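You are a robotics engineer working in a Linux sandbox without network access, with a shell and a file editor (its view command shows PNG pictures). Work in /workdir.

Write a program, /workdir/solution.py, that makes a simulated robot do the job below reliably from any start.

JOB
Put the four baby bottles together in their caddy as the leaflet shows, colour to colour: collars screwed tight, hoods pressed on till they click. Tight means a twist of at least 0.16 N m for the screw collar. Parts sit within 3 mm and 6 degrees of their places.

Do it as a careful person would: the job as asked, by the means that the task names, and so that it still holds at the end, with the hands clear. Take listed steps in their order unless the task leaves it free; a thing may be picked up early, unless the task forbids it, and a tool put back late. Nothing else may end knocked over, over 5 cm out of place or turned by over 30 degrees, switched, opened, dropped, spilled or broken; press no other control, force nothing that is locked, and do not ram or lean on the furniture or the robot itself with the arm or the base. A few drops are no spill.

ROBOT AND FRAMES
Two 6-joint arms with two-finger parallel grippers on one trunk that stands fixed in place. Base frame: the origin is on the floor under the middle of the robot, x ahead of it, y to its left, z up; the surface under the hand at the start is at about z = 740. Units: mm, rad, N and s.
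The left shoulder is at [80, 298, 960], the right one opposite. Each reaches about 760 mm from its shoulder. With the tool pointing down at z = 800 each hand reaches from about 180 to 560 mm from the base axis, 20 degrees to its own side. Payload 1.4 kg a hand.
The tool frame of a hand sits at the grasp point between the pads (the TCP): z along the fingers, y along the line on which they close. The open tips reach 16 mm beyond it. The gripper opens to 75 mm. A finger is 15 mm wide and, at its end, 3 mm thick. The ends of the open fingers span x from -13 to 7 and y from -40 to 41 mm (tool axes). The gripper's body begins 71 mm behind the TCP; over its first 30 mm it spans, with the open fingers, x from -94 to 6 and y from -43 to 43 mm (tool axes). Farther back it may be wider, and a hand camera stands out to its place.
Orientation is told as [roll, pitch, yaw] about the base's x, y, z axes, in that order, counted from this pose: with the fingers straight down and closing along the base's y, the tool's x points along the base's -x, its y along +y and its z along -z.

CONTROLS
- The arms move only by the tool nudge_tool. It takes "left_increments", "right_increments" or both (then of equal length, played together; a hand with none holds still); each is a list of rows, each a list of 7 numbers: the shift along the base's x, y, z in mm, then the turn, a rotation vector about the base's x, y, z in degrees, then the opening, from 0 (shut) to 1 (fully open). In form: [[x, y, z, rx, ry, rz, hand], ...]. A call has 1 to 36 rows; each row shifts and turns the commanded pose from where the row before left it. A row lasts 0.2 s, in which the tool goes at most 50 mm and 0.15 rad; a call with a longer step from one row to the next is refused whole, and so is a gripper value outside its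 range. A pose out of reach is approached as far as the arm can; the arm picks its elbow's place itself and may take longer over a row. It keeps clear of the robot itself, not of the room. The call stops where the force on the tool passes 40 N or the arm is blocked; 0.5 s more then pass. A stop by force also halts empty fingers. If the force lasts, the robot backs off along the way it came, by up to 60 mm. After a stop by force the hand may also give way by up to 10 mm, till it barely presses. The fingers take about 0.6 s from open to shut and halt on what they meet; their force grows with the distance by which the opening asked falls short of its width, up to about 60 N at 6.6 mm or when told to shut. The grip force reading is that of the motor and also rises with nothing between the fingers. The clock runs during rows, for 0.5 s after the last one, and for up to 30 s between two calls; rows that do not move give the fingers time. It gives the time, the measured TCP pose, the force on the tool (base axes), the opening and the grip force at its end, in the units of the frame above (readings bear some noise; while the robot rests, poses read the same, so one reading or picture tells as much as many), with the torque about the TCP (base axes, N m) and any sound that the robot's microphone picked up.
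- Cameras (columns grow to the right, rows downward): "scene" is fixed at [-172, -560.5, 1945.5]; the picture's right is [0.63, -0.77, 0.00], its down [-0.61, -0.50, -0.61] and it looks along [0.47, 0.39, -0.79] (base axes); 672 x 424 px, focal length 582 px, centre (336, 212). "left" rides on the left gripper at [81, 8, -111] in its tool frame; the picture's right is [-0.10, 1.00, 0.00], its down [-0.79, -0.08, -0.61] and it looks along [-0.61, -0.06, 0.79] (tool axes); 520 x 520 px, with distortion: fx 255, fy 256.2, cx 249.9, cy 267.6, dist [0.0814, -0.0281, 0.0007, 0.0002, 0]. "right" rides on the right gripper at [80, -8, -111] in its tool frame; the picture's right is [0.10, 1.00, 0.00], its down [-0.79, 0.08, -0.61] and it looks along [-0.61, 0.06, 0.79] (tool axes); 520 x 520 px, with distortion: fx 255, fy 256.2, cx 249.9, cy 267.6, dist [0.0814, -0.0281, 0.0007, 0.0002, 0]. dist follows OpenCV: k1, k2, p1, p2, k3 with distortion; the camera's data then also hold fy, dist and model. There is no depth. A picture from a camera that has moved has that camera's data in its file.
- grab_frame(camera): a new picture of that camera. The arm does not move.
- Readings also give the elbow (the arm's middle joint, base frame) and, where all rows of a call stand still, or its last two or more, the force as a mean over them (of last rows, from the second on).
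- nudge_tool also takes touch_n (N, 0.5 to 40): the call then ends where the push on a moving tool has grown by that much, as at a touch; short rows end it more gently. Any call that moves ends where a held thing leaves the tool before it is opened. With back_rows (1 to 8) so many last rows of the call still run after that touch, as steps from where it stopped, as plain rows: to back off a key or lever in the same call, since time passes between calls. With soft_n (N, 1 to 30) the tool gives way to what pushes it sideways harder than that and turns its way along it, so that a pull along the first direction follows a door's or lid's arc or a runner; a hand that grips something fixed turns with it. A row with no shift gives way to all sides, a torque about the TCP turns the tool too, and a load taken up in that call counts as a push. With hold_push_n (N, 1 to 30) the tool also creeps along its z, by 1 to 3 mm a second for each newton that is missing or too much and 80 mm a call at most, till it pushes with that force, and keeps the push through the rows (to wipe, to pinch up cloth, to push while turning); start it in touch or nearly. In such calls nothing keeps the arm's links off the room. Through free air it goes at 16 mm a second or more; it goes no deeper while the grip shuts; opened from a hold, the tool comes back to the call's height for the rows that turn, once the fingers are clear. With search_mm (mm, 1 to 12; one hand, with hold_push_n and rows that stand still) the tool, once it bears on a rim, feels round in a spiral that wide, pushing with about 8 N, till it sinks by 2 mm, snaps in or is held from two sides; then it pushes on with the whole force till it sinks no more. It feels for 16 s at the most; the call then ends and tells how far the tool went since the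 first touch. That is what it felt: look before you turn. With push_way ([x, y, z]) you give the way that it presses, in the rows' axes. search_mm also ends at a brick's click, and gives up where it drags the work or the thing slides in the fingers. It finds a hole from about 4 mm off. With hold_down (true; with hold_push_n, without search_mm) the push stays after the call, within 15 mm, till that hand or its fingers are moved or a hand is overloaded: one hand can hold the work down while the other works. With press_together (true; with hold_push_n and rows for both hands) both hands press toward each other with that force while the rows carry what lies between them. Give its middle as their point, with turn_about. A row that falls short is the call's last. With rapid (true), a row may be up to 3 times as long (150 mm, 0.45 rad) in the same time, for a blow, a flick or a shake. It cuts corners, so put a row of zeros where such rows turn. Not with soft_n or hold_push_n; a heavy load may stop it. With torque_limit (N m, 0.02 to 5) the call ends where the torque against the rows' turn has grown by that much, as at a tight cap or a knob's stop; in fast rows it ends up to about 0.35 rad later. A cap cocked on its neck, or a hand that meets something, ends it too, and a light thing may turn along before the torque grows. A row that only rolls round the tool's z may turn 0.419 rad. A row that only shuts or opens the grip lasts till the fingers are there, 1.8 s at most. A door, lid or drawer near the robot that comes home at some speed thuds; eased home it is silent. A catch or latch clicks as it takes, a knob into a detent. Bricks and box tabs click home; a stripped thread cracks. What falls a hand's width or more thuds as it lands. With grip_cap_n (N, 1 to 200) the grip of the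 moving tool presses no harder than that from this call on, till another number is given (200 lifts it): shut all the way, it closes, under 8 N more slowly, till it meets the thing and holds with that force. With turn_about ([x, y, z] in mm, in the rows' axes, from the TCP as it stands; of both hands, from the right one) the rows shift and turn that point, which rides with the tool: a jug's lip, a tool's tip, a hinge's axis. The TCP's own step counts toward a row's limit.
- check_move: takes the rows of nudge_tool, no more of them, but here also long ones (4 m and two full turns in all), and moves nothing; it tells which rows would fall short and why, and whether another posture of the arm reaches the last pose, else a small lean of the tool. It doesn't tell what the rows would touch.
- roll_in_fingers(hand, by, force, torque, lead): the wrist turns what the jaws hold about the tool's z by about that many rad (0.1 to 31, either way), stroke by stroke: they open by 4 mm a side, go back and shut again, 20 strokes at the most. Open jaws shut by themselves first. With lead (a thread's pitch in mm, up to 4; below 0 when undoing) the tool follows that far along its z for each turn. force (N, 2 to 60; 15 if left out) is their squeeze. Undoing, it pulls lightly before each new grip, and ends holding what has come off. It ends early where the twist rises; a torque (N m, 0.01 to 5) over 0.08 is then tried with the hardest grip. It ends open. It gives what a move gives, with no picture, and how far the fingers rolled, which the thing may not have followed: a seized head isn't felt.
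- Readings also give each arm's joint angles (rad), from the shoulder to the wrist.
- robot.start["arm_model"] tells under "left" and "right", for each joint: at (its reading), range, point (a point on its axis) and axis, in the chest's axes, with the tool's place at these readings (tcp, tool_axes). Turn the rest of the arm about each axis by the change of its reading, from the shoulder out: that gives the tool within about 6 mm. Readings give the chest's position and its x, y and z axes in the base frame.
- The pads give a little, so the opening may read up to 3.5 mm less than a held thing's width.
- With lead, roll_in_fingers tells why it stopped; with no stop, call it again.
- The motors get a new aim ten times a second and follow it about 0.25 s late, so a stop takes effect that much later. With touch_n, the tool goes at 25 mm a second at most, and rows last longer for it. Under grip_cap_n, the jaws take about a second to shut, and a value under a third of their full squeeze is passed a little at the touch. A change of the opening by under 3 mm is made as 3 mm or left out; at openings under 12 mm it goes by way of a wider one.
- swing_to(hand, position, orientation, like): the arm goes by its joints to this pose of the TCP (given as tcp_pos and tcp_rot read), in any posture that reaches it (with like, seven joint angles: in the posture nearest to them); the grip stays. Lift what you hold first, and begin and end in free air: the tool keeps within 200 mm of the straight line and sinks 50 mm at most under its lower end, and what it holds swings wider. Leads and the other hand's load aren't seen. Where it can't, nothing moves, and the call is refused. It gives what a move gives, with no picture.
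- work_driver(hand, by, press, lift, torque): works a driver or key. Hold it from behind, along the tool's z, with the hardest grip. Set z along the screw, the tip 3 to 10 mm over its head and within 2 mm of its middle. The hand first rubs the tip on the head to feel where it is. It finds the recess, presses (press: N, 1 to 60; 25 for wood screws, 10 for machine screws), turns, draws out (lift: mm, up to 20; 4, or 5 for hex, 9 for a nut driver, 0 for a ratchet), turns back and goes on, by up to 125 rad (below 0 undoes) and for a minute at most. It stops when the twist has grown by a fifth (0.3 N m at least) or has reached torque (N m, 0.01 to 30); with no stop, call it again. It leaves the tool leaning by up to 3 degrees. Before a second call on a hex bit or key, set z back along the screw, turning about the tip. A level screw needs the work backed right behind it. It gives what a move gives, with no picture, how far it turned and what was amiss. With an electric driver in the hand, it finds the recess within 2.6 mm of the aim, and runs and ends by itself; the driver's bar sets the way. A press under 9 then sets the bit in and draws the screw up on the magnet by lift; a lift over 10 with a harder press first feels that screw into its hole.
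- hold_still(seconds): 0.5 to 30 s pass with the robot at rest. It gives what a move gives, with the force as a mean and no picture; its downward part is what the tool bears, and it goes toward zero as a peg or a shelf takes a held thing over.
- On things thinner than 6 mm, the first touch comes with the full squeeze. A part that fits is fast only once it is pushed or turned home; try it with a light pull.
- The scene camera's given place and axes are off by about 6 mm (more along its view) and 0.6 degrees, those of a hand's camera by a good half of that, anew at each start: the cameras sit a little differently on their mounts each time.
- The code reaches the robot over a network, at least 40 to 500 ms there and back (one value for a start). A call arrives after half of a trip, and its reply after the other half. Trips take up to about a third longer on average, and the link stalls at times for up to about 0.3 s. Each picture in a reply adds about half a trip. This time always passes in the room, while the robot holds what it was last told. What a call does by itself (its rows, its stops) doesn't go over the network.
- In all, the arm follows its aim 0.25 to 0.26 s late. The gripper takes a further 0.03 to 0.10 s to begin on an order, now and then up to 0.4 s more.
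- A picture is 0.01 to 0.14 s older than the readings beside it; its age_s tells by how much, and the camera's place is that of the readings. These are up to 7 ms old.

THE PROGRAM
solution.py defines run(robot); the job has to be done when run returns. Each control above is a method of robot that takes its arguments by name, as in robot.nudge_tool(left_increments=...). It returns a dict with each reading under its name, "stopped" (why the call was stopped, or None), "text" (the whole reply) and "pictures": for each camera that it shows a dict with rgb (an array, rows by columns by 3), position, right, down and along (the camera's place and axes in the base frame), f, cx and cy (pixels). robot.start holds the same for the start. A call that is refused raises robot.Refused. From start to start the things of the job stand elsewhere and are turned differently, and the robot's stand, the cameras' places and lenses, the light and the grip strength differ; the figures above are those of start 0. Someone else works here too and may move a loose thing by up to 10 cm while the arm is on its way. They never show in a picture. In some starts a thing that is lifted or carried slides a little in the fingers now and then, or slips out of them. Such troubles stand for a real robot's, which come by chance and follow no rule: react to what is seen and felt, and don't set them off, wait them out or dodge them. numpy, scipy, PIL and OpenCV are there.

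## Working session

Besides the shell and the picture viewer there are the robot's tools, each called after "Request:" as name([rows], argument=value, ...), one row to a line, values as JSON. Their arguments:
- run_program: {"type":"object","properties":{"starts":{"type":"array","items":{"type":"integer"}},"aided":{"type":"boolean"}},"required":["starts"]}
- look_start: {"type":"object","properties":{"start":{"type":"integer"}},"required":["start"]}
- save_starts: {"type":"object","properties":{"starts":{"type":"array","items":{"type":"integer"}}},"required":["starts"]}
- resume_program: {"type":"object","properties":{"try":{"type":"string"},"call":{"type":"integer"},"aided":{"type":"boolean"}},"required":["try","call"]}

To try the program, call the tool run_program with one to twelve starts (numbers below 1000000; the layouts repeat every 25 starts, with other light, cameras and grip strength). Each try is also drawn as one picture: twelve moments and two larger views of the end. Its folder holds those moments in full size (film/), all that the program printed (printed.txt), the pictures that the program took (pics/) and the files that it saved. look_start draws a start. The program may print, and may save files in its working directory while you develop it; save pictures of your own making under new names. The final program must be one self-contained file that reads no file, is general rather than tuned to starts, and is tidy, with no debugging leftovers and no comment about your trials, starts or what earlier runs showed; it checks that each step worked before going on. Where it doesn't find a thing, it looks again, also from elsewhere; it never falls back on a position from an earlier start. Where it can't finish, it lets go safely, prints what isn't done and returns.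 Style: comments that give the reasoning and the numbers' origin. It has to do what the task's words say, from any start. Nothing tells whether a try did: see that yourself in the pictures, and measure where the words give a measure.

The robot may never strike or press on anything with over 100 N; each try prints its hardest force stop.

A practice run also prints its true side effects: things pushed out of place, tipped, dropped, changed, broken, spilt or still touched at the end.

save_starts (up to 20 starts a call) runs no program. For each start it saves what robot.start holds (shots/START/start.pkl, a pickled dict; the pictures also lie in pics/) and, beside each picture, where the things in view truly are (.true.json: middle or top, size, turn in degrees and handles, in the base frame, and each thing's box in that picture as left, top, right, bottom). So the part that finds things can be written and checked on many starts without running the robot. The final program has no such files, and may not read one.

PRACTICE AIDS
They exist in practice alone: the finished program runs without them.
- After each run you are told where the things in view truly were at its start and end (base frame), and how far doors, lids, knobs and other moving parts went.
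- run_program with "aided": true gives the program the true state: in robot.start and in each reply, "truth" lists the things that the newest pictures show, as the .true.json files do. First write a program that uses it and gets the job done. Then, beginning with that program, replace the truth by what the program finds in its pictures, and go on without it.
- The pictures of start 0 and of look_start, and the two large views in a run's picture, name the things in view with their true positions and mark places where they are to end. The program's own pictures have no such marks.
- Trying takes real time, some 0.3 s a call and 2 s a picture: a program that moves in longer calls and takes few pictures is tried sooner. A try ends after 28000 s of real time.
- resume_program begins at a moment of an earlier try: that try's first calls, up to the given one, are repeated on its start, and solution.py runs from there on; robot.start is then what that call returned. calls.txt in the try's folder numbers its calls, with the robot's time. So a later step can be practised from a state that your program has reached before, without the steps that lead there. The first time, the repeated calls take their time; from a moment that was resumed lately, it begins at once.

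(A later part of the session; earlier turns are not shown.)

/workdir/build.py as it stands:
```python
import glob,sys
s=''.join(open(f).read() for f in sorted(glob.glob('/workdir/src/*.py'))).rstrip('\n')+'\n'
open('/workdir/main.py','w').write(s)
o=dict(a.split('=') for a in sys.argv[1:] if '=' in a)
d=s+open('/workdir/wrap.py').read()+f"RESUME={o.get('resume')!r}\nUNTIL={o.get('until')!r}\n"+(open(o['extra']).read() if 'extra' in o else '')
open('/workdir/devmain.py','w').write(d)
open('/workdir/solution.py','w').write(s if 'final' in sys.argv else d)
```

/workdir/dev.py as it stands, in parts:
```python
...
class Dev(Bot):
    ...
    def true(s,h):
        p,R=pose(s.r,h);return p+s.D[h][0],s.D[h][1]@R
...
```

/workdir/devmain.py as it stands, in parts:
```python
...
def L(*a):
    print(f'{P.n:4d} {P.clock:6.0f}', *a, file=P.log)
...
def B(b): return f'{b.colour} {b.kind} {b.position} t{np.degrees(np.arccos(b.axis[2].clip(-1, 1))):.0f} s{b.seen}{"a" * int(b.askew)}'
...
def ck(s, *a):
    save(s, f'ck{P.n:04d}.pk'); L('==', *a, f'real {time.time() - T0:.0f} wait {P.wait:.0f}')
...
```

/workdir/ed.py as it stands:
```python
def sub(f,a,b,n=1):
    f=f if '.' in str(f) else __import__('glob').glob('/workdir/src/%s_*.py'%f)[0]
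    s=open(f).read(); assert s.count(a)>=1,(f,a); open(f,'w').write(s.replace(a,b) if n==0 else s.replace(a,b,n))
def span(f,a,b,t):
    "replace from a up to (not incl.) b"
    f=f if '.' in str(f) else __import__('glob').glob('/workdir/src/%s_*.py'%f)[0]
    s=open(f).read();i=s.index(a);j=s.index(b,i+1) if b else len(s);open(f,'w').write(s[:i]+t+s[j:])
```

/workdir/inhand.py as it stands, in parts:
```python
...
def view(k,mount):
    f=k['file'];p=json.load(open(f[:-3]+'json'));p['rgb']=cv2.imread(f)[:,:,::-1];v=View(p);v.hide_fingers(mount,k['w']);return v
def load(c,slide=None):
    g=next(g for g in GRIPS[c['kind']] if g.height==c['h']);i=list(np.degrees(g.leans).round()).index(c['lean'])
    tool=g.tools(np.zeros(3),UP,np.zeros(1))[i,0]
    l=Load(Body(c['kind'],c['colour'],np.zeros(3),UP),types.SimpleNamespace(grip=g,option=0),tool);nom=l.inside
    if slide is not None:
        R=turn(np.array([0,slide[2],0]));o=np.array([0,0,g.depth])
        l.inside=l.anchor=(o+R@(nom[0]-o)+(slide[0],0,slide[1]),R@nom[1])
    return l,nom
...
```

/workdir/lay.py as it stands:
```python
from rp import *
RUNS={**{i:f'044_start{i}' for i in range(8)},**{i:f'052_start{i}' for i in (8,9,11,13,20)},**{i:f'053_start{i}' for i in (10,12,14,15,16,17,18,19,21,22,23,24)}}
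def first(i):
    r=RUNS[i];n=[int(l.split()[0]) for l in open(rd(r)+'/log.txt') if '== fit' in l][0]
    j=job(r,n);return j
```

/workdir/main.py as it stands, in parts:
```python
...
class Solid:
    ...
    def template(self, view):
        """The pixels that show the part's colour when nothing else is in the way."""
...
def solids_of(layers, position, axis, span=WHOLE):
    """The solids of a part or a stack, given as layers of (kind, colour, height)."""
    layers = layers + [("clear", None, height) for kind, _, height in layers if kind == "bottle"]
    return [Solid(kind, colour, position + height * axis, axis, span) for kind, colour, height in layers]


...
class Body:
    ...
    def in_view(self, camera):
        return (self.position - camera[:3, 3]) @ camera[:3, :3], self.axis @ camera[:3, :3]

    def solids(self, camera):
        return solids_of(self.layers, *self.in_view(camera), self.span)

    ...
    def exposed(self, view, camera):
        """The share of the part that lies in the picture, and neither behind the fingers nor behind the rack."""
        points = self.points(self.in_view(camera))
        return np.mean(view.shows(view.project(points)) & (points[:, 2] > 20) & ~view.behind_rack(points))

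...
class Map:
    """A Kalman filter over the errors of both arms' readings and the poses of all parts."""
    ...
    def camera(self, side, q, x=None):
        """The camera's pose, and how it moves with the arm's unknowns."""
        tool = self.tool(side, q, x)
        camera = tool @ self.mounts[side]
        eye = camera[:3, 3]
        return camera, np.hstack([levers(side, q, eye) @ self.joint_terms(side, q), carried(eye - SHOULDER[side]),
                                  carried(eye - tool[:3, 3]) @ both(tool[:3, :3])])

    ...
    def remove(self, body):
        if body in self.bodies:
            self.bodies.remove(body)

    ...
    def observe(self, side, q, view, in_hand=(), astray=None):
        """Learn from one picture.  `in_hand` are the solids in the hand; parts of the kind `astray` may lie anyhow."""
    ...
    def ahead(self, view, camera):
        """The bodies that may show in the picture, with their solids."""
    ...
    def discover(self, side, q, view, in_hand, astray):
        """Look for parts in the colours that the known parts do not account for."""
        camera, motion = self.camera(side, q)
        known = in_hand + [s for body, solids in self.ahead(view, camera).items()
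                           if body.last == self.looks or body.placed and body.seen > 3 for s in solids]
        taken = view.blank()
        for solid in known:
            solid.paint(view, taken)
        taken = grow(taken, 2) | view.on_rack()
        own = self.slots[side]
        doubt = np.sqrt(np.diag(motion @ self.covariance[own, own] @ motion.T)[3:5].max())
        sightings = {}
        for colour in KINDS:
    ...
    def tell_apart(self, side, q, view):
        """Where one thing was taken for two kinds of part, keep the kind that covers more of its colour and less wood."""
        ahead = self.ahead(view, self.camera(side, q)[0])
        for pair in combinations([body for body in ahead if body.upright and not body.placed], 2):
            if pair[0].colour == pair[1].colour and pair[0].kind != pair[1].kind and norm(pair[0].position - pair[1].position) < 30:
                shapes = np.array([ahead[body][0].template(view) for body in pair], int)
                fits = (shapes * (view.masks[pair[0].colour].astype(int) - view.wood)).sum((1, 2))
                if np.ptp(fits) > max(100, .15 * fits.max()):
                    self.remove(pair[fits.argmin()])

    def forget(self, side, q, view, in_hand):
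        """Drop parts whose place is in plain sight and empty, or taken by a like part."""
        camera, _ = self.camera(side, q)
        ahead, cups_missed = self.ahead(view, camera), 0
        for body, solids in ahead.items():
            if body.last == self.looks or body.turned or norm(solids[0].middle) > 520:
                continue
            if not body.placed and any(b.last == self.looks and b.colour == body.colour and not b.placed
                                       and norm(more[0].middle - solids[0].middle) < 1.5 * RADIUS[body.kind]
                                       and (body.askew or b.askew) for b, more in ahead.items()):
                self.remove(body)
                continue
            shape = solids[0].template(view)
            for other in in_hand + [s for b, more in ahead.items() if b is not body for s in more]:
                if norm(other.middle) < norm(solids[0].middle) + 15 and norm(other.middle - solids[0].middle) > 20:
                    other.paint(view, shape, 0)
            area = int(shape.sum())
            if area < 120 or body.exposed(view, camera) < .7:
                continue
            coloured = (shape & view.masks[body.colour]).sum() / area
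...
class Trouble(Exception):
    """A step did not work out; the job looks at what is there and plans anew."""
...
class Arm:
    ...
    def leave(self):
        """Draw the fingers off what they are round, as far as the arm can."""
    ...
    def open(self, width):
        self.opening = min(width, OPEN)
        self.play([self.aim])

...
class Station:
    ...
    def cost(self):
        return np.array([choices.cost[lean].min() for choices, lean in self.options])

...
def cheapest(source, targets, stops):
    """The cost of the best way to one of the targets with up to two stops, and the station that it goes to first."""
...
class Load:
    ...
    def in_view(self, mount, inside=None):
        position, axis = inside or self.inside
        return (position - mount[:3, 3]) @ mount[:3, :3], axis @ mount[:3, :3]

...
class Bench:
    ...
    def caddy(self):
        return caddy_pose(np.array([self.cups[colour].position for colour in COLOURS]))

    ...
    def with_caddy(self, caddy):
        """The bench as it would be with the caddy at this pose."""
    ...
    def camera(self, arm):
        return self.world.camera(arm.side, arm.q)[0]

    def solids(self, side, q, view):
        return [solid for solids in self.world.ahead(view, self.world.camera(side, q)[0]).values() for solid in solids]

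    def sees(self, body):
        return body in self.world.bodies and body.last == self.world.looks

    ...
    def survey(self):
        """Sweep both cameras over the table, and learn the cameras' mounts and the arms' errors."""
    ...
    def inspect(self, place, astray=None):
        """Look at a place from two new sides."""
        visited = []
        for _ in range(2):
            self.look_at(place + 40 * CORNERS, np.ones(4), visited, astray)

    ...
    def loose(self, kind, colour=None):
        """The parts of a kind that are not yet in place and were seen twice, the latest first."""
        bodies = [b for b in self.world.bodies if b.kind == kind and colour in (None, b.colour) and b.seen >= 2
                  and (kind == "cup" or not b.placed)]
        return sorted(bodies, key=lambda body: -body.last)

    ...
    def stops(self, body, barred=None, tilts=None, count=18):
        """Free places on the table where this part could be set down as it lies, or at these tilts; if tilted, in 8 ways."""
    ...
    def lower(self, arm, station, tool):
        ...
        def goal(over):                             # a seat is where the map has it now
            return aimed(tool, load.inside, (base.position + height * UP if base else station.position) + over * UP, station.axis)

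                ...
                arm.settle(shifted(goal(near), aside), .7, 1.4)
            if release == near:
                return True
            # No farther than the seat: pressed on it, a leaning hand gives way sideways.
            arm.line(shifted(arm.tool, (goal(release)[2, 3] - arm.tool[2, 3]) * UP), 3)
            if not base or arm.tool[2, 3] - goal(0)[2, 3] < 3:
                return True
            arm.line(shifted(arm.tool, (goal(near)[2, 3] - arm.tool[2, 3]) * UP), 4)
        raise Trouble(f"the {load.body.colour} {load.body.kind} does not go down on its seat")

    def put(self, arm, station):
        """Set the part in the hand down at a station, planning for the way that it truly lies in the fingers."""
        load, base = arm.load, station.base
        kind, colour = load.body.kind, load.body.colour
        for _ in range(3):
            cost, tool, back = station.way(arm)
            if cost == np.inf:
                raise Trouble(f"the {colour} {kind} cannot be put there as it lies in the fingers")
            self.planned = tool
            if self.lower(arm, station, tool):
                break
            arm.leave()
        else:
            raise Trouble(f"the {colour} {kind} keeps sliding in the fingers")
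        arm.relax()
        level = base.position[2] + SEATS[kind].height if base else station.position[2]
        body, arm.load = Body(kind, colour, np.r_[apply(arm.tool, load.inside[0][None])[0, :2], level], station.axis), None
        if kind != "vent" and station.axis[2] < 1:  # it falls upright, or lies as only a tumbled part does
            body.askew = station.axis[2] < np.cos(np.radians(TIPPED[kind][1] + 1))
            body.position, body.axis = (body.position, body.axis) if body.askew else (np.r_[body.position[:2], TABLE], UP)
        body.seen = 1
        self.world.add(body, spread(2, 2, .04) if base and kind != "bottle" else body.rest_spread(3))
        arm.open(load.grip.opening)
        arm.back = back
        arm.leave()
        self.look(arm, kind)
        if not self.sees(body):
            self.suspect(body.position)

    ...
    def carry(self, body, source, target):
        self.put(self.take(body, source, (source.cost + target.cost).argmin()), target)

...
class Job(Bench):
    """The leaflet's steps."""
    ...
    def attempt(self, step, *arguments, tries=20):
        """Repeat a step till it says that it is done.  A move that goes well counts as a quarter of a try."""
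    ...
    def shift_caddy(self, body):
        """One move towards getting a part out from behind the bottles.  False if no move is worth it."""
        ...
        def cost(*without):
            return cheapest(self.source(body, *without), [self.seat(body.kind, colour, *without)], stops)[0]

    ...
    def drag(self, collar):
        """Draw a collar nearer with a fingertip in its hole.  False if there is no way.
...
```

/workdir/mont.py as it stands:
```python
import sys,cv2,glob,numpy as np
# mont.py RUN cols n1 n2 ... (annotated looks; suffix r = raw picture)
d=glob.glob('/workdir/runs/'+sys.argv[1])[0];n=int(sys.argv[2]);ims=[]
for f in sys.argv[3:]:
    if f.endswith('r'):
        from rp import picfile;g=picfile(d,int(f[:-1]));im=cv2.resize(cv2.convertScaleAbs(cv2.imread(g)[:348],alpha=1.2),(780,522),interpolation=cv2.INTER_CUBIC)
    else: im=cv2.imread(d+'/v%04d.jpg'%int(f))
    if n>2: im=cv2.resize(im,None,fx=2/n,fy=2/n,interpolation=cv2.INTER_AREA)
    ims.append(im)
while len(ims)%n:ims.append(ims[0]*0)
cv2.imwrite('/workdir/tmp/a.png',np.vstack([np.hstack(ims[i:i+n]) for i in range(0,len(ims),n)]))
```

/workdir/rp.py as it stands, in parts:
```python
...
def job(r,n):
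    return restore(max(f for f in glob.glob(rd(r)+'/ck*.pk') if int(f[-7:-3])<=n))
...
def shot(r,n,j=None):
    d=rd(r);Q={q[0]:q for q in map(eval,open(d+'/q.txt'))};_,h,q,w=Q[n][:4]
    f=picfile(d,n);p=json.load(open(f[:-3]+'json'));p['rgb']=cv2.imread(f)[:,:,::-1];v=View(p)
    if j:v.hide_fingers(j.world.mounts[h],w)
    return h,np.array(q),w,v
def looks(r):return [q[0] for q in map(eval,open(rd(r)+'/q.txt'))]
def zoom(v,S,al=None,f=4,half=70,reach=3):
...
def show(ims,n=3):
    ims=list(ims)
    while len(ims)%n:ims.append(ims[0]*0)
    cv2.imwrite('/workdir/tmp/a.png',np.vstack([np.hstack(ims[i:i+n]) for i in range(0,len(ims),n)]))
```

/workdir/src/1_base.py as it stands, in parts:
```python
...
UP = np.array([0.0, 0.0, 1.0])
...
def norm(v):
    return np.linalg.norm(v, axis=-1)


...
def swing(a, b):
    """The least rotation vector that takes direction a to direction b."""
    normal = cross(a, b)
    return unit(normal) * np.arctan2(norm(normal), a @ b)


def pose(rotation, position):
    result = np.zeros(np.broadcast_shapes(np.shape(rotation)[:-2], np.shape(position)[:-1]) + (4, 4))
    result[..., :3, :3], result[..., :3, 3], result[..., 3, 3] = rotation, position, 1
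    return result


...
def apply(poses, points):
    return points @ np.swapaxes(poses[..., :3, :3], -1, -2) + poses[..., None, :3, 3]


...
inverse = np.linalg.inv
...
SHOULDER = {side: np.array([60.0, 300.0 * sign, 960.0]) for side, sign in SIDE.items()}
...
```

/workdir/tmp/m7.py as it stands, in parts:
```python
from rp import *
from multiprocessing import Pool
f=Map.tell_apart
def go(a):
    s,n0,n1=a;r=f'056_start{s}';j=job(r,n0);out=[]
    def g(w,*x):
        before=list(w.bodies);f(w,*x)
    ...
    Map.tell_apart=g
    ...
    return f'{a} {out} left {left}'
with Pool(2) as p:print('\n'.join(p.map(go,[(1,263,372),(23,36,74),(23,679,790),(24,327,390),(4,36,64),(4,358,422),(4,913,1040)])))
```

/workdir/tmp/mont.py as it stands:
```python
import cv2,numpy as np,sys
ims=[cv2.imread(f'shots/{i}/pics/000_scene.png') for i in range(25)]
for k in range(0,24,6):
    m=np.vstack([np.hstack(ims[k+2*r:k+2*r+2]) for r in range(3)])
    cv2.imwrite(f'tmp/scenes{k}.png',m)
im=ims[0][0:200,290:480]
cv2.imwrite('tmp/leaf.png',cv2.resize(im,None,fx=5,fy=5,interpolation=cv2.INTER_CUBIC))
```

```bash
cd /workdir && W=230 ./lg 056_start16 262 330 'take|put q|load|line|TROUBLE|settle|!!' | cut -c1-200 | head -50; echo; W=230 ./lg 056_start17 275 300 . | cut -c1-200 | head -24; echo;  W=230 ./lg 056_start24 233 262 . | cut -c1-200 | head -24
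```

```text
 262 538 look r n5 sig [1.5 0.3 0.3] load ok in [-5.9 -0. 20.5] a29.3 w23.4 at [539.7 -190.6 857.4] T [-1.7 2.6 -0.1] tilt 0 0.96/43 0.84/38 | -purple bottle [538.6 -188.1 747.4] t0 s4 T [5.4 8.1 0.6]
 264 543 look r n5 sig [1.5 0.3 0.3] load ok in [-6. 0.1 20.7] a30.0 w23.4 at [535.9 -191. 858.1] T [-1.6 1.9 1.2] tilt 2 0.84/38 0.80/36 | -purple bottle [538.6 -188.1 747.4] t0 s4 T [5.4 8.1 0.6] ti
 267 551 look r n6 sig [1.5 0.3 0.3] load ok in [-6. 0.1 20.7] a30.0 w23.4 at [536.2 -190.8 858.7] T [-2.2 2.8 0.6] tilt 0 0.80/36 0.93/42 | -purple bottle [538.6 -188.1 747.4] t0 s4 T [5.4 8.1 0.6] t
 268 554 line [-0.5 -1.5 5.4] w 23.4
 269 556 line [-1.1 -1.8 9.4] w 23.4
 270 556 look r n5 sig [1.5 0.3 0.3] load ok in [-6. 0.1 20.7] a29.9 w23.4 at [537.5 -191. 856.5] T [-1.5 2. 0.8] tilt 0 0.93/42 0.91/41 | -purple bottle [538.6 -188.1 747.4] t0 s4 T [5.4 8.1 0.6] til
 273 563 look r n4 sig [1.5 0.3 0.3] load ok in [-6.1 0.1 20.8] a30.0 w23.4 at [541.2 -188.8 859.5] T [-2. 2.3 0.8] tilt 1 0.91/41 0.93/42 | -purple bottle [538.6 -188.1 747.4] t0 s4 T [5.4 8.1 0.6] t
 276 571 look r n5 sig [1.5 0.3 0.3] load ok in [-5.9 -0. 20.4] a29.5 w23.4 at [541.1 -191.4 859.] T [-1.9 1.8 0.3] tilt 1 0.93/42 0.76/34 | -purple bottle [538.6 -188.1 747.4] t0 s4 T [5.4 8.1 0.6] t
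 277 576 line [4.4 -3.9 6.3] w 23.4
 278 577 line [3.9 -3.6 9.9] w 23.4
 279 577 look r n4 sig [1.5 0.3 0.3] load ok in [-6.1 0.1 20.8] a30.4 w23.4 at [543.6 -191.7 857.8] T [-1.6 2.7 0.5] tilt 0 0.76/34 0.91/41 | -purple bottle [538.6 -188.1 747.4] t0 s4 T [6.4 8.1 0.6] 
 281 582 look r n4 sig [1.5 0.3 0.3] load ok in [-6. -0.1 20.6] a29.2 w23.4 at [540.7 -187.2 857.3] T [-2.5 1.7 1.] tilt 1 0.91/41 0.80/35 | -purple bottle [538.6 -188.1 747.4] t0 s4 T [6.4 8.1 0.6] t
 283 587 look r n5 sig [1.5 0.3 0.3] load ok in [-5.9 0. 20.7] a30.2 w23.4 at [540.8 -184.7 857.5] T [-2.5 2.6 0.7] tilt 2 0.80/35 1.00/44 | -purple bottle [538.6 -188.1 747.4] t0 s4 T [6.4 8.1 0.6] t
 286 598 settle 3 off [-0. 0.4 -0.7]
 287 598 look r n5 sig [1.5 0.3 0.3] load ok in [-6.1 0.1 20.8] a30.2 w23.4 at [541.1 -184.8 858.] T [-2. 2.3 1.3] tilt 1 1.00/44 0.98/43 | -purple bottle [538.6 -188.1 747.4] t0 s4 T [6.4 8.1 0.6] ti
 288 601 line [4.8 4.5 6.2] w 23.4
 289 609 line [4.5 5.5 11.7] w 23.4
 290 609 look r n4 sig [1.5 0.3 0.3] load ok in [-6.1 0.1 20.8] a30.0 w23.4 at [543.5 -184.2 858.3] T [-1.5 2.2 1.] tilt 0 0.98/43 0.98/44 | -purple bottle [538.6 -188.2 747.4] t0 s4 T [6.4 7.2 0.6] t
 292 645 look r n6 sig [1.5 0.3 0.3] load ok in [-6. 0.1 20.7] a29.9 w23.4 at [535.4 -184.7 859.4] T [-2.3 2.1 0.9] tilt 1 0.98/44 0.96/43 | -purple bottle [538.6 -188.2 747.4] t0 s4 T [6.4 7.2 0.6] t
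 295 653 look r n4 sig [1.5 0.3 0.3] load ok in [-6. 0.1 20.7] a29.9 w23.4 at [535.8 -184.7 858.] T [-1.7 2.1 0.3] tilt 1 0.96/43 0.91/41 | -purple bottle [538.6 -188.2 747.4] t0 s4 T [6.4 7.2 0.6] ti
 296 656 line [-1.7 3.4 6.] w 23.4
 297 658 line [-2.6 3.9 9.] w 23.4
 297 658 TROUBLE the blue vent does not go down on its seat
 299 660 look r n8 sig [1.5 0.3 0.3] load ok in [-6. 0.2 20.7] a29.8 w23.4 at [536.4 -184.4 949.2] T [-1.2 1.9 1.1] tilt 1 0.91/41 0.95/42 | -purple bottle [538.7 -188.2 747.4] t0 s4 T [6.3 7.2 0.6] t
 299 660 put q [95. 87. 165. -22. 174. 12.] [418.8 153.8 759.5] [-0.7 -0.7 0.2]
 301 670 look r n2 load ok in [-5.7 0.1 20.4] a29.9 w23.4 at [419.9 152.1 787.4] T [-3.8 4.1 -0.2] tilt 79 0.95/42 0.89/40
 308 683 take grip 2.7 lean -30.0 open 36 cost 0.6 0.6 seat [538.5 -187.9 847.4] [0. 0. 1.]
 318 707 line [-1.2 0.2 -80.4] w 23.4
 319 707 look r n1 load ok in [-7.8 -0.1 19.5] a29.6 w23.4 at [421.1 151.5 778.2] T [-3.9 4.7 -0.5] tilt 78 0.89/40 0.90/35 | Xblue vent [421.3 152.6 759.5] t78 s6 T [-4.1 3.6 18.2] tilt 78
 319 707 put q [-1. 84. 126. 98. 107. 176.] [538.5 -187.9 847.4] [0. 0. 1.]
 321 716 look r n7 sig [1.5 0.4 0.3] load ok in [-7.6 0.1 19.3] a30.2 w23.4 at [540. -185.7 944.1] T [-1.6 3.1 0.2] tilt 1 0.90/35 1.00/40 | -purple bottle [538.3 -188.1 747.4] t0 s4 T [6.7 7.1 0.6] t
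 324 726 look r n7 sig [1.5 0.3 0.3] load ok in [-7.9 0. 19.6] a30.0 w23.4 at [537.7 -188.6 856.2] T [-1.4 3.1 1.1] tilt 1 1.00/40 0.78/32 | -purple bottle [538.4 -188.1 747.4] t0 s4 T [6.6 7.1 0.6] t
 326 729 look r n7 sig [1.5 0.3 0.3] load ok in [-7.9 0. 19.7] a29.9 w23.4 at [538.4 -187.8 858.1] T [-2. 3.3 1.2] tilt 1 0.78/32 0.90/36 | -purple bottle [538.4 -188.1 747.4] t0 s4 T [6.6 7.1 0.6] ti
 327 733 line [1.2 1.8 5.3] w 23.4
 328 734 line [1.2 1.1 9.6] w 23.4
 329 734 look r n7 sig [1.5 0.3 0.3] load ok in [-7.9 0. 19.5] a29.1 w23.4 at [539.3 -187.1 856.9] T [-2. 3.5 1.4] tilt 1 0.90/36 0.79/31 | -purple bottle [538.4 -188.1 747.4] t0 s4 T [6.6 8.1 0.6] ti

 276 549 look r n6
 278 555 look r n7
 278 555 rack [490. -372.1] -14.0
 278 555 == fit vent real 1840 wait 300
 278 555 search
 278 555 take grip -46 lean 102.0 open 22 cost 0.3 0.3 RELAY [355. -149.1 759.9] [0. 1. 0.2]
 278 555 approach right blue vent [633.7 -347.7 760.2] t79 s33 q [3. 123. 76. 90. 190. 73.]
 280 579 look r n3 | +blue vent [633.7 -347.8 760.2] t79 s34 T [3.5 11.5 -0.5] tilt 78
 282 583 look r n2 | +blue vent [633.7 -347.7 760.2] t79 s35 T [3.5 11.4 -0.5] tilt 78
 284 587 look r n1 | +blue vent [631.2 -346.4 760.] t78 s36 T [6. 10.1 -0.2] tilt 78
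 286 590 look r n2 | +blue vent [629.1 -344.8 759.] t85 s37 T [8.1 8.5 0.8] tilt 78
 290 601 settle 4 off [0.5 -0.9 -1.2]
 291 601 look r n2 | +blue vent [629.7 -344.3 759.4] t88 s38 T [7.5 8. 0.3] tilt 78
 291 601 TROUBLE a place is out of reach
 291 601 == fit vent real 1879 wait 319
 291 601 search
 291 601 take grip -46 lean 126.0 open 22 cost 2.4 0.4 RELAY [370. 45.9 759.9] [0. 1. 0.2]
 291 601 approach right blue vent [629.7 -344.3 759.4] t88 s38 q [3. 86. 159. 5. 187. 72.]
 294 629 look r n3 | +blue vent [633.5 -348. 760.1] t77 s39 T [3.7 11.7 -0.4] tilt 78
 296 633 look r n2 | +blue vent [633.6 -348.3 760.] t77 s40 T [3.6 12. -0.3] tilt 78
 298 637 look r n2 | +blue vent [632.7 -346.8 758.4] t81 s41 T [4.5 10.5 1.3] tilt 78

 233 468 look r n10 | +purple bottle [499.4 -53.4 748.2] t0 s17 T [-3.4 5.4 -0.2] tilt 0 | +blue vent [497.3 -54.1 849.1] t2 s2 T [-2.3 6.1 -0.8] tilt 0
 233 468 == fit vent real 341 wait 257
 233 468 seated True [-2.1 -0.8 100.9] blue vent [497.3 -54.1 849.1] t2 s2
 233 468 seated True [-2.1 -0.8 100.9] blue vent [497.3 -54.1 849.1] t2 s2
 233 468 == fit vent real 341 wait 257
 233 468 search
 233 468 take grip -46 lean 114.0 open 22 cost 0.2 0.4 RELAY [381.2 281.2 759.5] [0.7 0.7 0.2]
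 233 468 approach right blue vent [708.5 -228.2 759.5] t79 s30 q [12. 114. 100. 35. 158. 2.]
 235 502 look r n3 | +blue vent [707.4 -227.6 760.] t77 s31 T [-2.1 6.4 -0.3] tilt 78
 237 506 look r n2 | +blue vent [707.5 -227.6 760.1] t77 s32 T [-2.1 6.5 -0.4] tilt 78
 239 509 look r n2 | +blue vent [707.5 -227.7 760.1] t77 s33 T [-2.2 6.6 -0.4] tilt 78
 244 522 settle 5 off [-1.8 0.5 -2.4]
 245 522 look r n2 | +blue vent [707.5 -227.7 760.1] t77 s34 T [-2.2 6.5 -0.3] tilt 78
 246 524 shut 8.5 34.4
 247 526 line [-0.1 -0.5 -80.7] w 8.5
 248 526 look r n1 load ok in [-35.5 0. 25.5] a-115.6 w8.5 at [707.2 -228. 777.8] T [-0.8 6.8 0.4] tilt 79 0.89/56 0.78/36 | Xblue vent [707.5 -227.7 760.1] t77 s34 T [-1.1 6.5 18.1] tilt 79
 248 526 TROUBLE the blue vent cannot be put there as it lies in the fingers
 249 526 look r n1 load ok in [-35.5 -0.1 25.5] a-115.5 w8.5 at [707.4 -228. 777.8] T [-0.9 6.8 0.3] tilt 79 0.78/36 0.78/36
 249 526 put q [17. 86. 161. -2. 165. 14.] [640.9 -225. 759.9] [1. 0. 0.2]
 251 531 look r n2 load ok in [-35.5 -0.1 25.5] a-115.6 w8.5 at [641.9 -225.5 788.2] T [-1.4 5.5 2.1] tilt 77 0.78/36 0.85/39
 259 545 look r n3 | +blue vent [640.8 -224.3 760.3] t77 s2 T [-2.2 5.9 -0.6] tilt 78
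 259 545 == fit vent real 1438 wait 299
 259 545 search
 259 545 take grip -46 lean 96.0 open 22 cost 0.1 0.1 RELAY [366.2 26.2 759.5] [0.7 0.7 0.2]
```

```bash
cd /workdir && W=230 ./lg 056_start16 0 262 'purple bottle' | cut -c1-220 | head -30; python3 - <<'E'
import json,glob
for f in glob.glob('/workdir/shots/4/pics/*.true.json')+glob.glob('/workdir/shots/4/*.true.json'):
    d=json.load(open(f));d=d if isinstance(d,list) else d.get('things',d)
    print(f,[(t['name'],t['centre']) for t in d if 'hood' in t['name'] or 'collar' in t['name']])
E
W=160 ./lg 056_start4 0 2000 'approach . *.* (purple|yellow) (collar|hood)' | head; ./py mont.py 056_start16 3 262 270 321 && echo ok
```

```text
 164 350 approach right purple bottle [544.9 208.8 740.3] t0 s27 q [85. 126. 83. 1. 176. 16.]
 166 358 look r n2 | +purple bottle [544.9 208.8 740.2] t0 s28 T [-1.9 2.2 -0.2] tilt 0
 168 361 look r n1 | +purple bottle [544.9 208.8 740.2] t0 s29 T [-1.9 2.2 -0.2] tilt 0
 170 365 look r n1 | +purple bottle [544.9 208.9 740.2] t0 s30 T [-1.9 2.1 -0.2] tilt 0
 172 368 look r n1 | +purple bottle [544.9 208.9 740.2] t0 s31 T [-1.9 2.1 -0.2] tilt 0
 175 372 look r n1 load ok in [58.9 0.1 41.1] a-60.1 w53.2 at [542. 209.1 755.7] T [-1.9 0. -4.7] tilt 1 0.87/87 0.76/134 | Xpurple bottle [544.9 208.9 740.2] t0 s31 T [-4.8 0.3 10.8] tilt 1
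 187 395 look r n6 | +purple cup [546.2 -182.1 740.4] t0 s31 T [-1.1 2.2 -0.4] tilt 0 | +purple bottle [546. -182.4 747.7] t0 s2 T [-2. 2.4 0.3] tilt 0
 187 395 seated True [-0.2 -0.4 7.2] purple bottle [546. -182.4 747.7] t0 s2
 187 395 seated True [-0.2 -0.4 7.2] purple bottle [546. -182.4 747.7] t0 s2
 224 475 look r n8 sig [1.5 0.3 0.3] load ok in [-5.7 0.2 20.8] a29.8 w23.4 at [540.5 -189.8 942.9] T [-0.2 0.7 0.4] tilt 2 0.69/29 0.85/39 | -purple bottle [538.5 -188.1 747.3] t0 s4 T [5.5 8.1 0.7] tilt 0
 227 483 look r n5 sig [1.5 0.3 0.3] load ok in [-5.7 -0.1 20.8] a29.0 w23.4 at [539. -186.9 857.3] T [-1.9 1.4 1.] tilt 1 0.85/39 0.88/38 | -purple bottle [538.5 -188.1 747.4] t0 s4 T [5.5 8.1 0.6] tilt 0
 230 488 look r n3 sig [1.5 0.3 0.3] load ok in [-5.7 -0. 20.8] a29.4 w23.4 at [538.9 -187.8 857.4] T [-1.9 2.8 0.9] tilt 0 0.88/38 0.89/40 | -purple bottle [538.6 -188.1 747.4] t0 s4 T [5.4 8.1 0.6] tilt 0
 233 492 look r n6 sig [1.5 0.3 0.3] load ok in [-5.8 0.1 20.8] a29.8 w23.4 at [537.6 -189.1 855.2] T [-1.5 1.6 0.1] tilt 1 0.89/40 0.93/41 | -purple bottle [538.5 -188.1 747.4] t0 s4 T [5.5 8.1 0.6] tilt 0
 235 495 look r n6 sig [1.5 0.3 0.3] load ok in [-5.7 -0.1 20.7] a29.3 w23.4 at [538.3 -188.1 860.] T [-2.3 2.1 0.3] tilt 0 0.93/41 0.91/41 | -purple bottle [538.5 -188.1 747.4] t0 s4 T [5.5 8.1 0.6] tilt 0
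 238 499 look r n4 sig [1.5 0.3 0.3] load ok in [-6. 0. 20.7] a29.7 w23.4 at [539.9 -187.6 854.7] T [-1.7 2. 0.6] tilt 1 0.91/41 0.96/43 | -purple bottle [538.6 -188.1 747.4] t0 s4 T [5.4 8.1 0.6] tilt 0
 243 509 look r n5 sig [1.5 0.3 0.3] load ok in [-6. -0. 20.7] a29.6 w23.4 at [540.5 -188. 857.7] T [-2.4 2.4 0.6] tilt 1 0.96/43 0.93/41 | -purple bottle [538.6 -188.1 747.4] t0 s4 T [5.4 8.1 0.6] tilt 0
 246 513 look r n4 sig [1.5 0.3 0.3] load ok in [-6. 0.1 20.7] a30.0 w23.4 at [541.6 -189. 857.5] T [-2.4 2.5 0.8] tilt 1 0.93/41 0.91/40 | -purple bottle [538.6 -188.1 747.4] t0 s4 T [5.4 8.1 0.6] tilt 0
 249 518 look r n6 sig [1.5 0.3 0.3] load ok in [-6. 0. 20.7] a29.8 w23.4 at [536.9 -188. 858.6] T [-1.7 2.4 0.7] tilt 1 0.91/40 0.96/43 | -purple bottle [538.6 -188.1 747.4] t0 s4 T [5.4 8.1 0.6] tilt 0
 252 522 look r n4 sig [1.5 0.3 0.3] load ok in [-5.9 -0.1 20.6] a29.4 w23.4 at [537.7 -187.6 855.8] T [-1.7 2.6 0.5] tilt 0 0.96/43 0.91/41 | -purple bottle [538.6 -188.1 747.4] t0 s4 T [5.4 8.1 0.6] tilt 0
 254 525 look r n5 sig [1.5 0.3 0.3] load ok in [-5.9 -0. 20.6] a29.7 w23.4 at [538.4 -185.2 859.2] T [-2.2 2.6 0.1] tilt 1 0.91/41 0.84/37 | -purple bottle [538.6 -188.1 747.4] t0 s4 T [5.4 8.1 0.6] tilt 0
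 257 529 look r n5 sig [1.5 0.3 0.3] load ok in [-6.1 0.1 20.8] a29.9 w23.4 at [540.7 -186.1 858.] T [-1.6 1.6 1.3] tilt 1 0.84/37 0.96/43 | -purple bottle [538.6 -188.1 747.4] t0 s4 T [5.4 8.1 0.6] tilt 0
 259 532 look r n5 sig [1.5 0.3 0.3] load ok in [-6. 0.1 20.7] a29.9 w23.4 at [538.4 -190.3 859.2] T [-2.2 1.8 1.1] tilt 1 0.96/43 0.96/43 | -purple bottle [538.6 -188.1 747.4] t0 s4 T [5.4 8.1 0.6] tilt 0
 262 538 look r n5 sig [1.5 0.3 0.3] load ok in [-5.9 -0. 20.5] a29.3 w23.4 at [539.7 -190.6 857.4] T [-1.7 2.6 -0.1] tilt 0 0.96/43 0.84/38 | -purple bottle [538.6 -188.1 747.4] t0 s4 T [5.4 8.1 0.6] tilt 0
/workdir/shots/4/pics/000_scene.true.json [('screw collar', [304.0, -215.0, 749.0]), ('bottle hood', [387.0, 265.0, 764.0]), ('screw collar', [507.0, -241.0, 749.0])]
/workdir/shots/4/pics/000_right.true.json [('screw collar', [304.0, -215.0, 749.0]), ('bottle hood', [387.0, 265.0, 764.0]), ('screw collar', [507.0, -241.0, 749.0])]
/workdir/shots/4/pics/000_left.true.json [('screw collar', [304.0, -215.0, 749.0]), ('bottle hood', [387.0, 265.0, 764.0]), ('screw collar', [507.0, -241.0, 749.0])]
 502 1350 approach left yellow collar [337.8 -122.6 740.1] t0 s17 q [100. 95. 128. 54. 157. 1.]
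 523 1400 approach left yellow collar [494.8 42.9 843.5] t1 s2 q [60. 93. 92. 114. 195. 119.]
 587 1590 approach left yellow collar [496.1 43. 837.4] t0 s10 q [55. 87. 104. 93. 174. 52.]
 882 2378 approach right purple collar [294.2 -315.7 740.] t0 s14 q [-6. 21. 263. 2. 165. 38.]
 913 2452 approach right purple collar [487.9 -37.7 842.3] t1 s2 q [44. 93. 94. 116. 102. -129.]
 976 2641 approach right purple collar [489.9 -38.8 837.4] t0 s10 q [51. 89. 102. 97. 136. -51.]
1095 2930 approach left yellow hood [595.1 319.5 739.7] t0 s99 q [-4. 109. 102. 67. 158. 1.]
1128 3006 approach left yellow hood [497.5 42.9 848.3] t0 s2a q [56. 71. 111. 89. 172. 32.]
1144 3042 approach left purple hood [416.3 53.3 739.9] t0 s92 q [66. 61. 199. 1. 175. 27.]
1190 3156 approach right purple hood [490.2 -38.8 848.5] t4 s2 q [50. 72. 110. 93. 137. -32.]
ok
```

View /workdir/tmp/a.png

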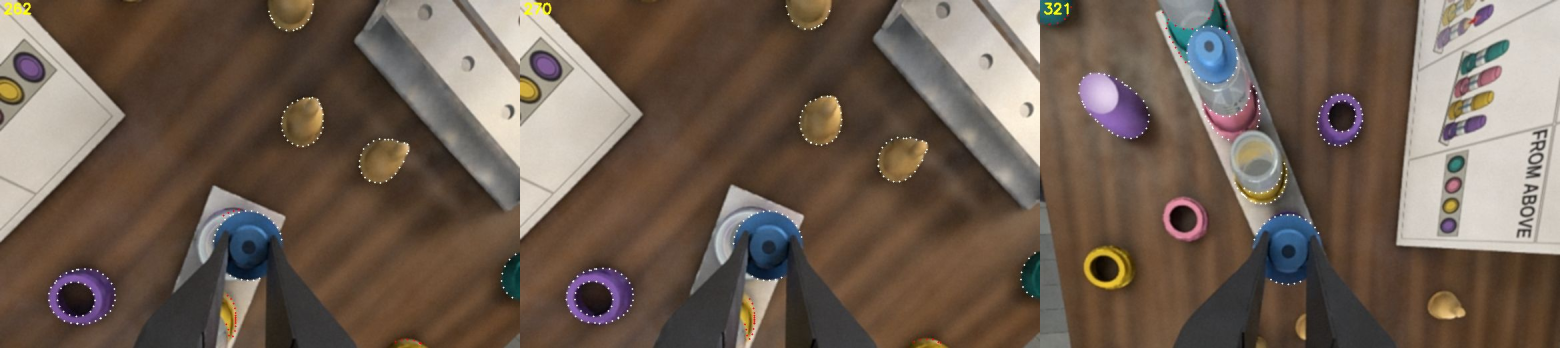

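```bash
cd /workdir && cat > tmp/m8.py <<'E'
from rp import *
r='056_start16';j=job(r,187);j=job(r,188)
print([B(b) for b in j.cups.values()])
b=j.cups['purple']
for n in looks(r):
    if 187<n<=224:
        h,q,w,v=shot(r,n,j);cam=j.world.camera(h,q)[0];v.in_rack=inverse(j.ground.rack)@cam;p0=b.position
        j.world.observe(h,q,v)
        print(n,h,B(b),b.last==j.world.looks,b in j.world.ahead(v,cam),norm(b.in_view(cam)[0]).round(),np.sqrt(np.diag(j.world.covariance[b.slot,b.slot]))[:3])
E
./py tmp/m8.py
```

```text
['teal bottle [459.02  48.75 748.11] t0 s2', 'pink bottle [487.87 -27.82 747.96] t0 s12', 'yellow bottle [ 516.78 -104.81  747.58] t0 s9', 'purple bottle [ 546.05 -182.43  747.66] t0 s2']
189 right purple bottle [ 546.05 -182.43  747.66] t0 s2 False False 452.0 [1.5  1.33 0.3 ]
191 right purple bottle [ 546.08 -182.42  747.67] t0 s2 False False 433.0 [1.5  1.33 0.3 ]
193 right purple bottle [ 546.1  -182.42  747.67] t0 s2 False False 415.0 [1.5  1.33 0.3 ]
195 right purple bottle [ 546.09 -182.42  747.67] t0 s2 False False 412.0 [1.5  1.33 0.3 ]
198 right purple bottle [ 546.1  -182.42  747.67] t0 s2 False False 421.0 [1.5  1.33 0.3 ]
200 right purple bottle [ 546.1  -182.42  747.67] t0 s2 False False 270.0 [1.5  1.33 0.3 ]
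204 right purple bottle [ 546.13 -182.51  747.68] t0 s2 False False 213.0 [1.5  1.33 0.3 ]
206 right purple bottle [ 546.14 -182.56  747.69] t0 s2 False False 212.0 [1.5  1.33 0.3 ]
211 right purple bottle [ 546.15 -182.58  747.69] t0 s2 False False 250.0 [1.5  1.33 0.3 ]
213 right purple bottle [ 546.51 -182.48  747.56] t0 s3 True True 302.0 [1.48 1.32 0.26]
215 right purple bottle [ 546.52 -182.48  747.59] t0 s3 False True 290.0 [4.27 4.21 0.26]
217 right purple bottle [ 546.66 -182.45  747.49] t0 s3 False True 276.0 [4.27 4.21 0.26]
219 right purple bottle [ 546.69 -182.45  747.47] t0 s3 False False 276.0 [4.27 4.21 0.26]
222 right purple bottle [ 538.19 -187.79  747.32] t0 s4 True True 269.0 [2.04 1.33 0.25]
224 right purple bottle [ 538.25 -187.8   747.34] t0 s4 False True 349.0 [2.04 1.33 0.25]
```

```bash
cd /workdir && cat > tmp/m8.py <<'E'
from rp import *
r='056_start16';j=job(r,188)
b=j.cups['purple'];ims=[];f=Map.absorb
def g(w,side,q,S):
    if b in S:
        s=S[b];cam=w.camera(side,q)[0];print(n,round(s.support,2),s.count,apply(cam,s.position[None])[0]-b.position,np.degrees(norm(swing(cam[:3,:3]@s.axis,UP))).round(1))
        al=[x for X in w.ahead(v,cam).values() for x in X if norm(x.pose[:3,3]-b.in_view(cam)[0])>20]
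        so=solids_of(b.layers,s.position,s.axis);ims.append(zoom(v,so[:1],al+so,half=55))
    f(w,side,q,S)
Map.absorb=g
for n in looks(r):
    if 187<n<=224:
        h,q,w,v=shot(r,n,j);cam=j.world.camera(h,q)[0];v.in_rack=inverse(j.ground.rack)@cam;p0=b.position
        j.world.observe(h,q,v)
show(ims)
E
./py tmp/m8.py
```

```text
213 0.84 16 [-0.44  0.39 -1.17] 1.2
215 0.86 37 [-16.98  -5.04   0.38] 4.5
222 1.0 30 [12.87 -4.58 -5.65] 1.7
```

View /workdir/tmp/a.png

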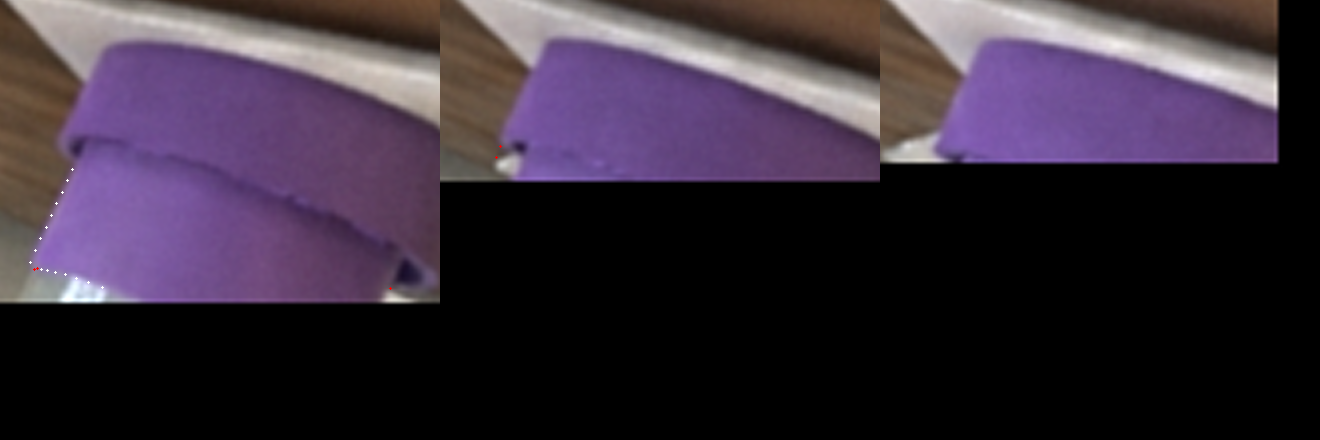

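```bash
cd /workdir && python3 - <<'E'
from ed import *
sub(3,"body.placed and body.seen > 3 for s in solids]","body.placed and (self.cups or body.seen > 3) for s in solids]")
sub(7,'''        raise Trouble(f"the {load.body.colour} {load.body.kind} does not go down on its seat")''','''        arm.leave()
        self.inspect(base.position)                 # the part in the hand may have hidden its seat
        raise Trouble(f"the {load.body.colour} {load.body.kind} does not go down on its seat")''')
E
python3 build.py; ./py mont.py 056_start4 2 394 373 && echo ok
```

```text
ok
```

View /workdir/tmp/a.png

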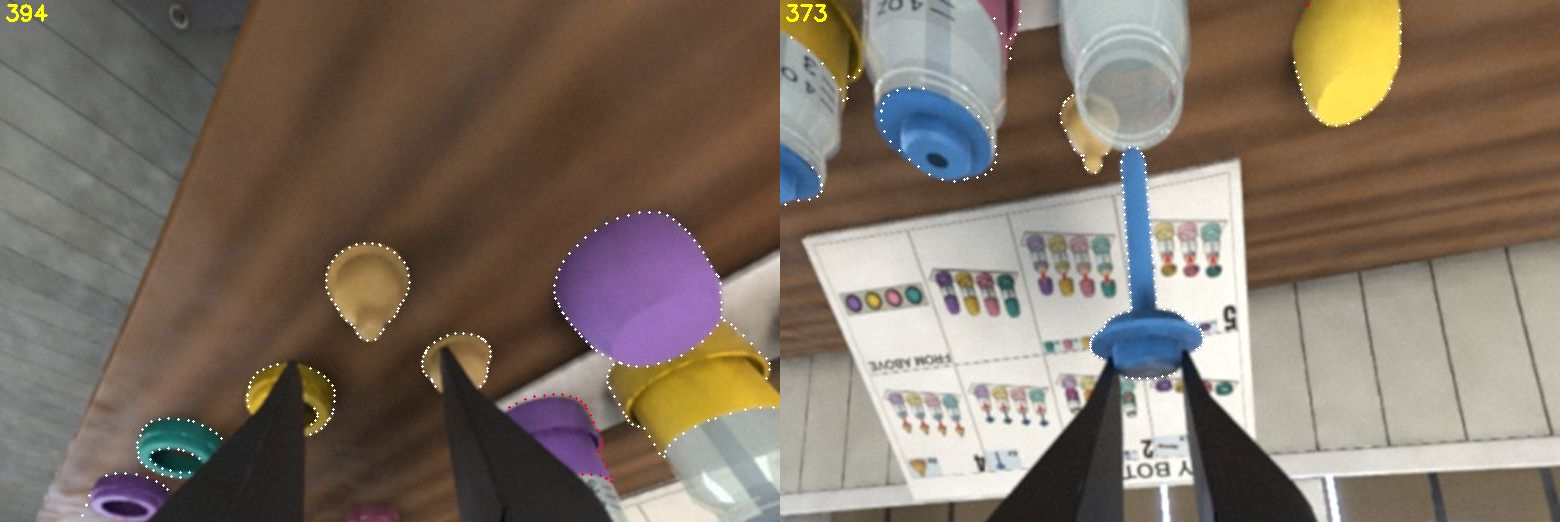

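```bash
cd /workdir && python3 - <<'E'
from ed import *
span(3,"        ahead = self.ahead(view, self.camera(side, q)[0])\n        for pair","    def forget(",'''        camera, _ = self.camera(side, q)
        for a, b in combinations([body for body in self.bodies if body.upright and not body.placed], 2):
            if (a.colour == b.colour and a.kind != b.kind and norm(a.position - b.position) < 30
                    and min(a.exposed(view, camera), b.exposed(view, camera)) > .8):
                shapes = np.array([body.solids(camera)[0].template(view) for body in (a, b)], int)
                fits = (shapes * (view.masks[a.colour].astype(int) - view.wood)).sum((1, 2))
                if np.ptp(fits) > max(100, .15 * fits.max()):
                    self.remove((a, b)[fits.argmin()])

''')
E
python3 build.py; sed -i 's/(4,913,1040)/(4,913,1095),(4,422,900)/; s/(23,36,74)/(23,36,300)/' tmp/m7.py; ./py tmp/m7.py
```

```text
(1, 263, 372) [] left [('purple hood [424.01 214.97 739.96] t0 s30', 'purple collar [423.86 215.01 740.04] t0 s5'), ('purple hood [424.01 214.97 739.96] t0 s30', 'purple bottle [422.55 213.03 739.8 ] t0 s2'), ('purple collar [423.86 215.01 740.04] t0 s5', 'purple bottle [422.55 213.03 739.8 ] t0 s2')]
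(23, 36, 300) ['77:-teal collar s1'] left [('purple hood [729.57 239.26 739.57] t0 s43', 'purple hood [729.54 239.15 739.85] t0 s2')]
(23, 679, 790) ['731:-teal collar s10'] left [('teal hood [399.93 275.11 739.64] t0 s45', 'teal bottle [400.33 272.09 739.11] t0 s3')]
(24, 327, 390) ['383:-pink collar s2'] left []
(4, 36, 64) ['64:-yellow collar s1'] left []
(4, 358, 422) ['376:-yellow collar s7'] left [('purple collar [ 293.09 -316.16  739.7 ] t0 s6', 'purple hood [ 293.07 -314.52  739.88] t0 s1')]
(4, 913, 1095) ['916:-yellow collar s12', '1057:-pink collar s2'] left []
(4, 422, 900) ['436:-yellow collar s11', '446:-purple hood s1'] left []
```

```bash
cd /workdir && python3 - <<'E'
from ed import *
span(3,'        """Where one thing was taken',"    def forget(",'''        """Where one thing was taken for two parts, keep the one that covers more of its colour and less wood."""
        camera, _ = self.camera(side, q)
        for a, b in combinations([body for body in self.bodies if body.upright and not body.placed], 2):
            if a.colour != b.colour or norm(a.position - b.position) > 30:
                continue
            if a.kind == b.kind:
                self.remove(min(a, b, key=lambda body: (body.last, body.seen)))
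            elif min(a.exposed(view, camera), b.exposed(view, camera)) > .8:
                shapes = np.array([body.solids(camera)[0].template(view) for body in (a, b)], int)
                fits = (shapes * (view.masks[a.colour].astype(int) - view.wood)).sum((1, 2))
                if np.ptp(fits) > max(100, .15 * fits.max()):
                    self.remove((a, b)[fits.argmin()])

''')
E
cat > tmp/x7.py <<'E'
def experiment(s):
    s.survey(); s.attempt(s.find_all, tries=2)
    def far(b): return min(norm((b.position - x)[:2]) for x in SHOULDER.values())
    for b0 in sorted(s.loose('collar'), key=lambda b: -far(b))[:2]:
        if far(b0) < 560: break
        def dragging():
            b = s.loose('collar', b0.colour)[0]; ck(s, 'drag', round(far(b))); p = b.position
            r = s.drag(b); print('drag', r, round(far(b0)), P.n, (s.loose('collar', b0.colour)[0].position - p).round(), s.sees(b)); return True
        def fetch():
            b = s.loose('collar', b0.colour)[0]
            source = s.source(b); cost, first = cheapest(source, s.stops(b, count=4), []); L('FETCH', B(b), cost)
            if cost < np.inf: s.carry(b, source, first)
            return True
        try: s.attempt(dragging, tries=3); s.attempt(fetch, tries=2)
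        except Trouble: print('FAILED', P.n)
    raise KeyboardInterrupt
Job.work = experiment
E
cat > tmp/m9.py <<'E'
from lay import *
for i in range(25):
    j=first(i);print(i,sorted([round(min(norm((b.position-s)[:2]) for s in SHOULDER.values())) for b in j.loose('collar')])[::-1][:2],end='; ')
j=job('056_start24',494);b=j.loose('teat')[0];t=time.time()
def mv(goal,blockers):print('\ngoal',goal[:2,3]-j.caddy()[:2,3],[B(x) for x in blockers],j.with_caddy(goal).source(b,*blockers).cost.min());return False
j.move_caddy=mv;j.shift_caddy(b);print(time.time()-t)
E
python3 build.py extra=tmp/x7.py; ./py tmp/m9.py
```

```text
0 [435, 371]; 1 [674, 424]; 2 [621, 533]; 3 [399, 316]; 4 [447, 329]; 5 [581, 486]; 6 [469, 332]; 7 [578, 398]; 8 [501, 386]; 9 [543, 237]; 10 [567, 429]; 11 [568, 397]; 12 [626, 335]; 13 [543, 424]; 14 [491, 425]; 15 [709, 351]; 16 [616, 383]; 17 [689, 404]; 18 [536, 429]; 19 [486, 303]; 20 [304, 262]; 21 [507, 436]; 22 [478, 456]; 23 [363, 322]; 24 [504, 469]; 
goal [-30.31  17.5 ] ['purple collar [427.71  55.09 739.99] t0 s67'] 0.5135616410258457
1.1011309623718262
```

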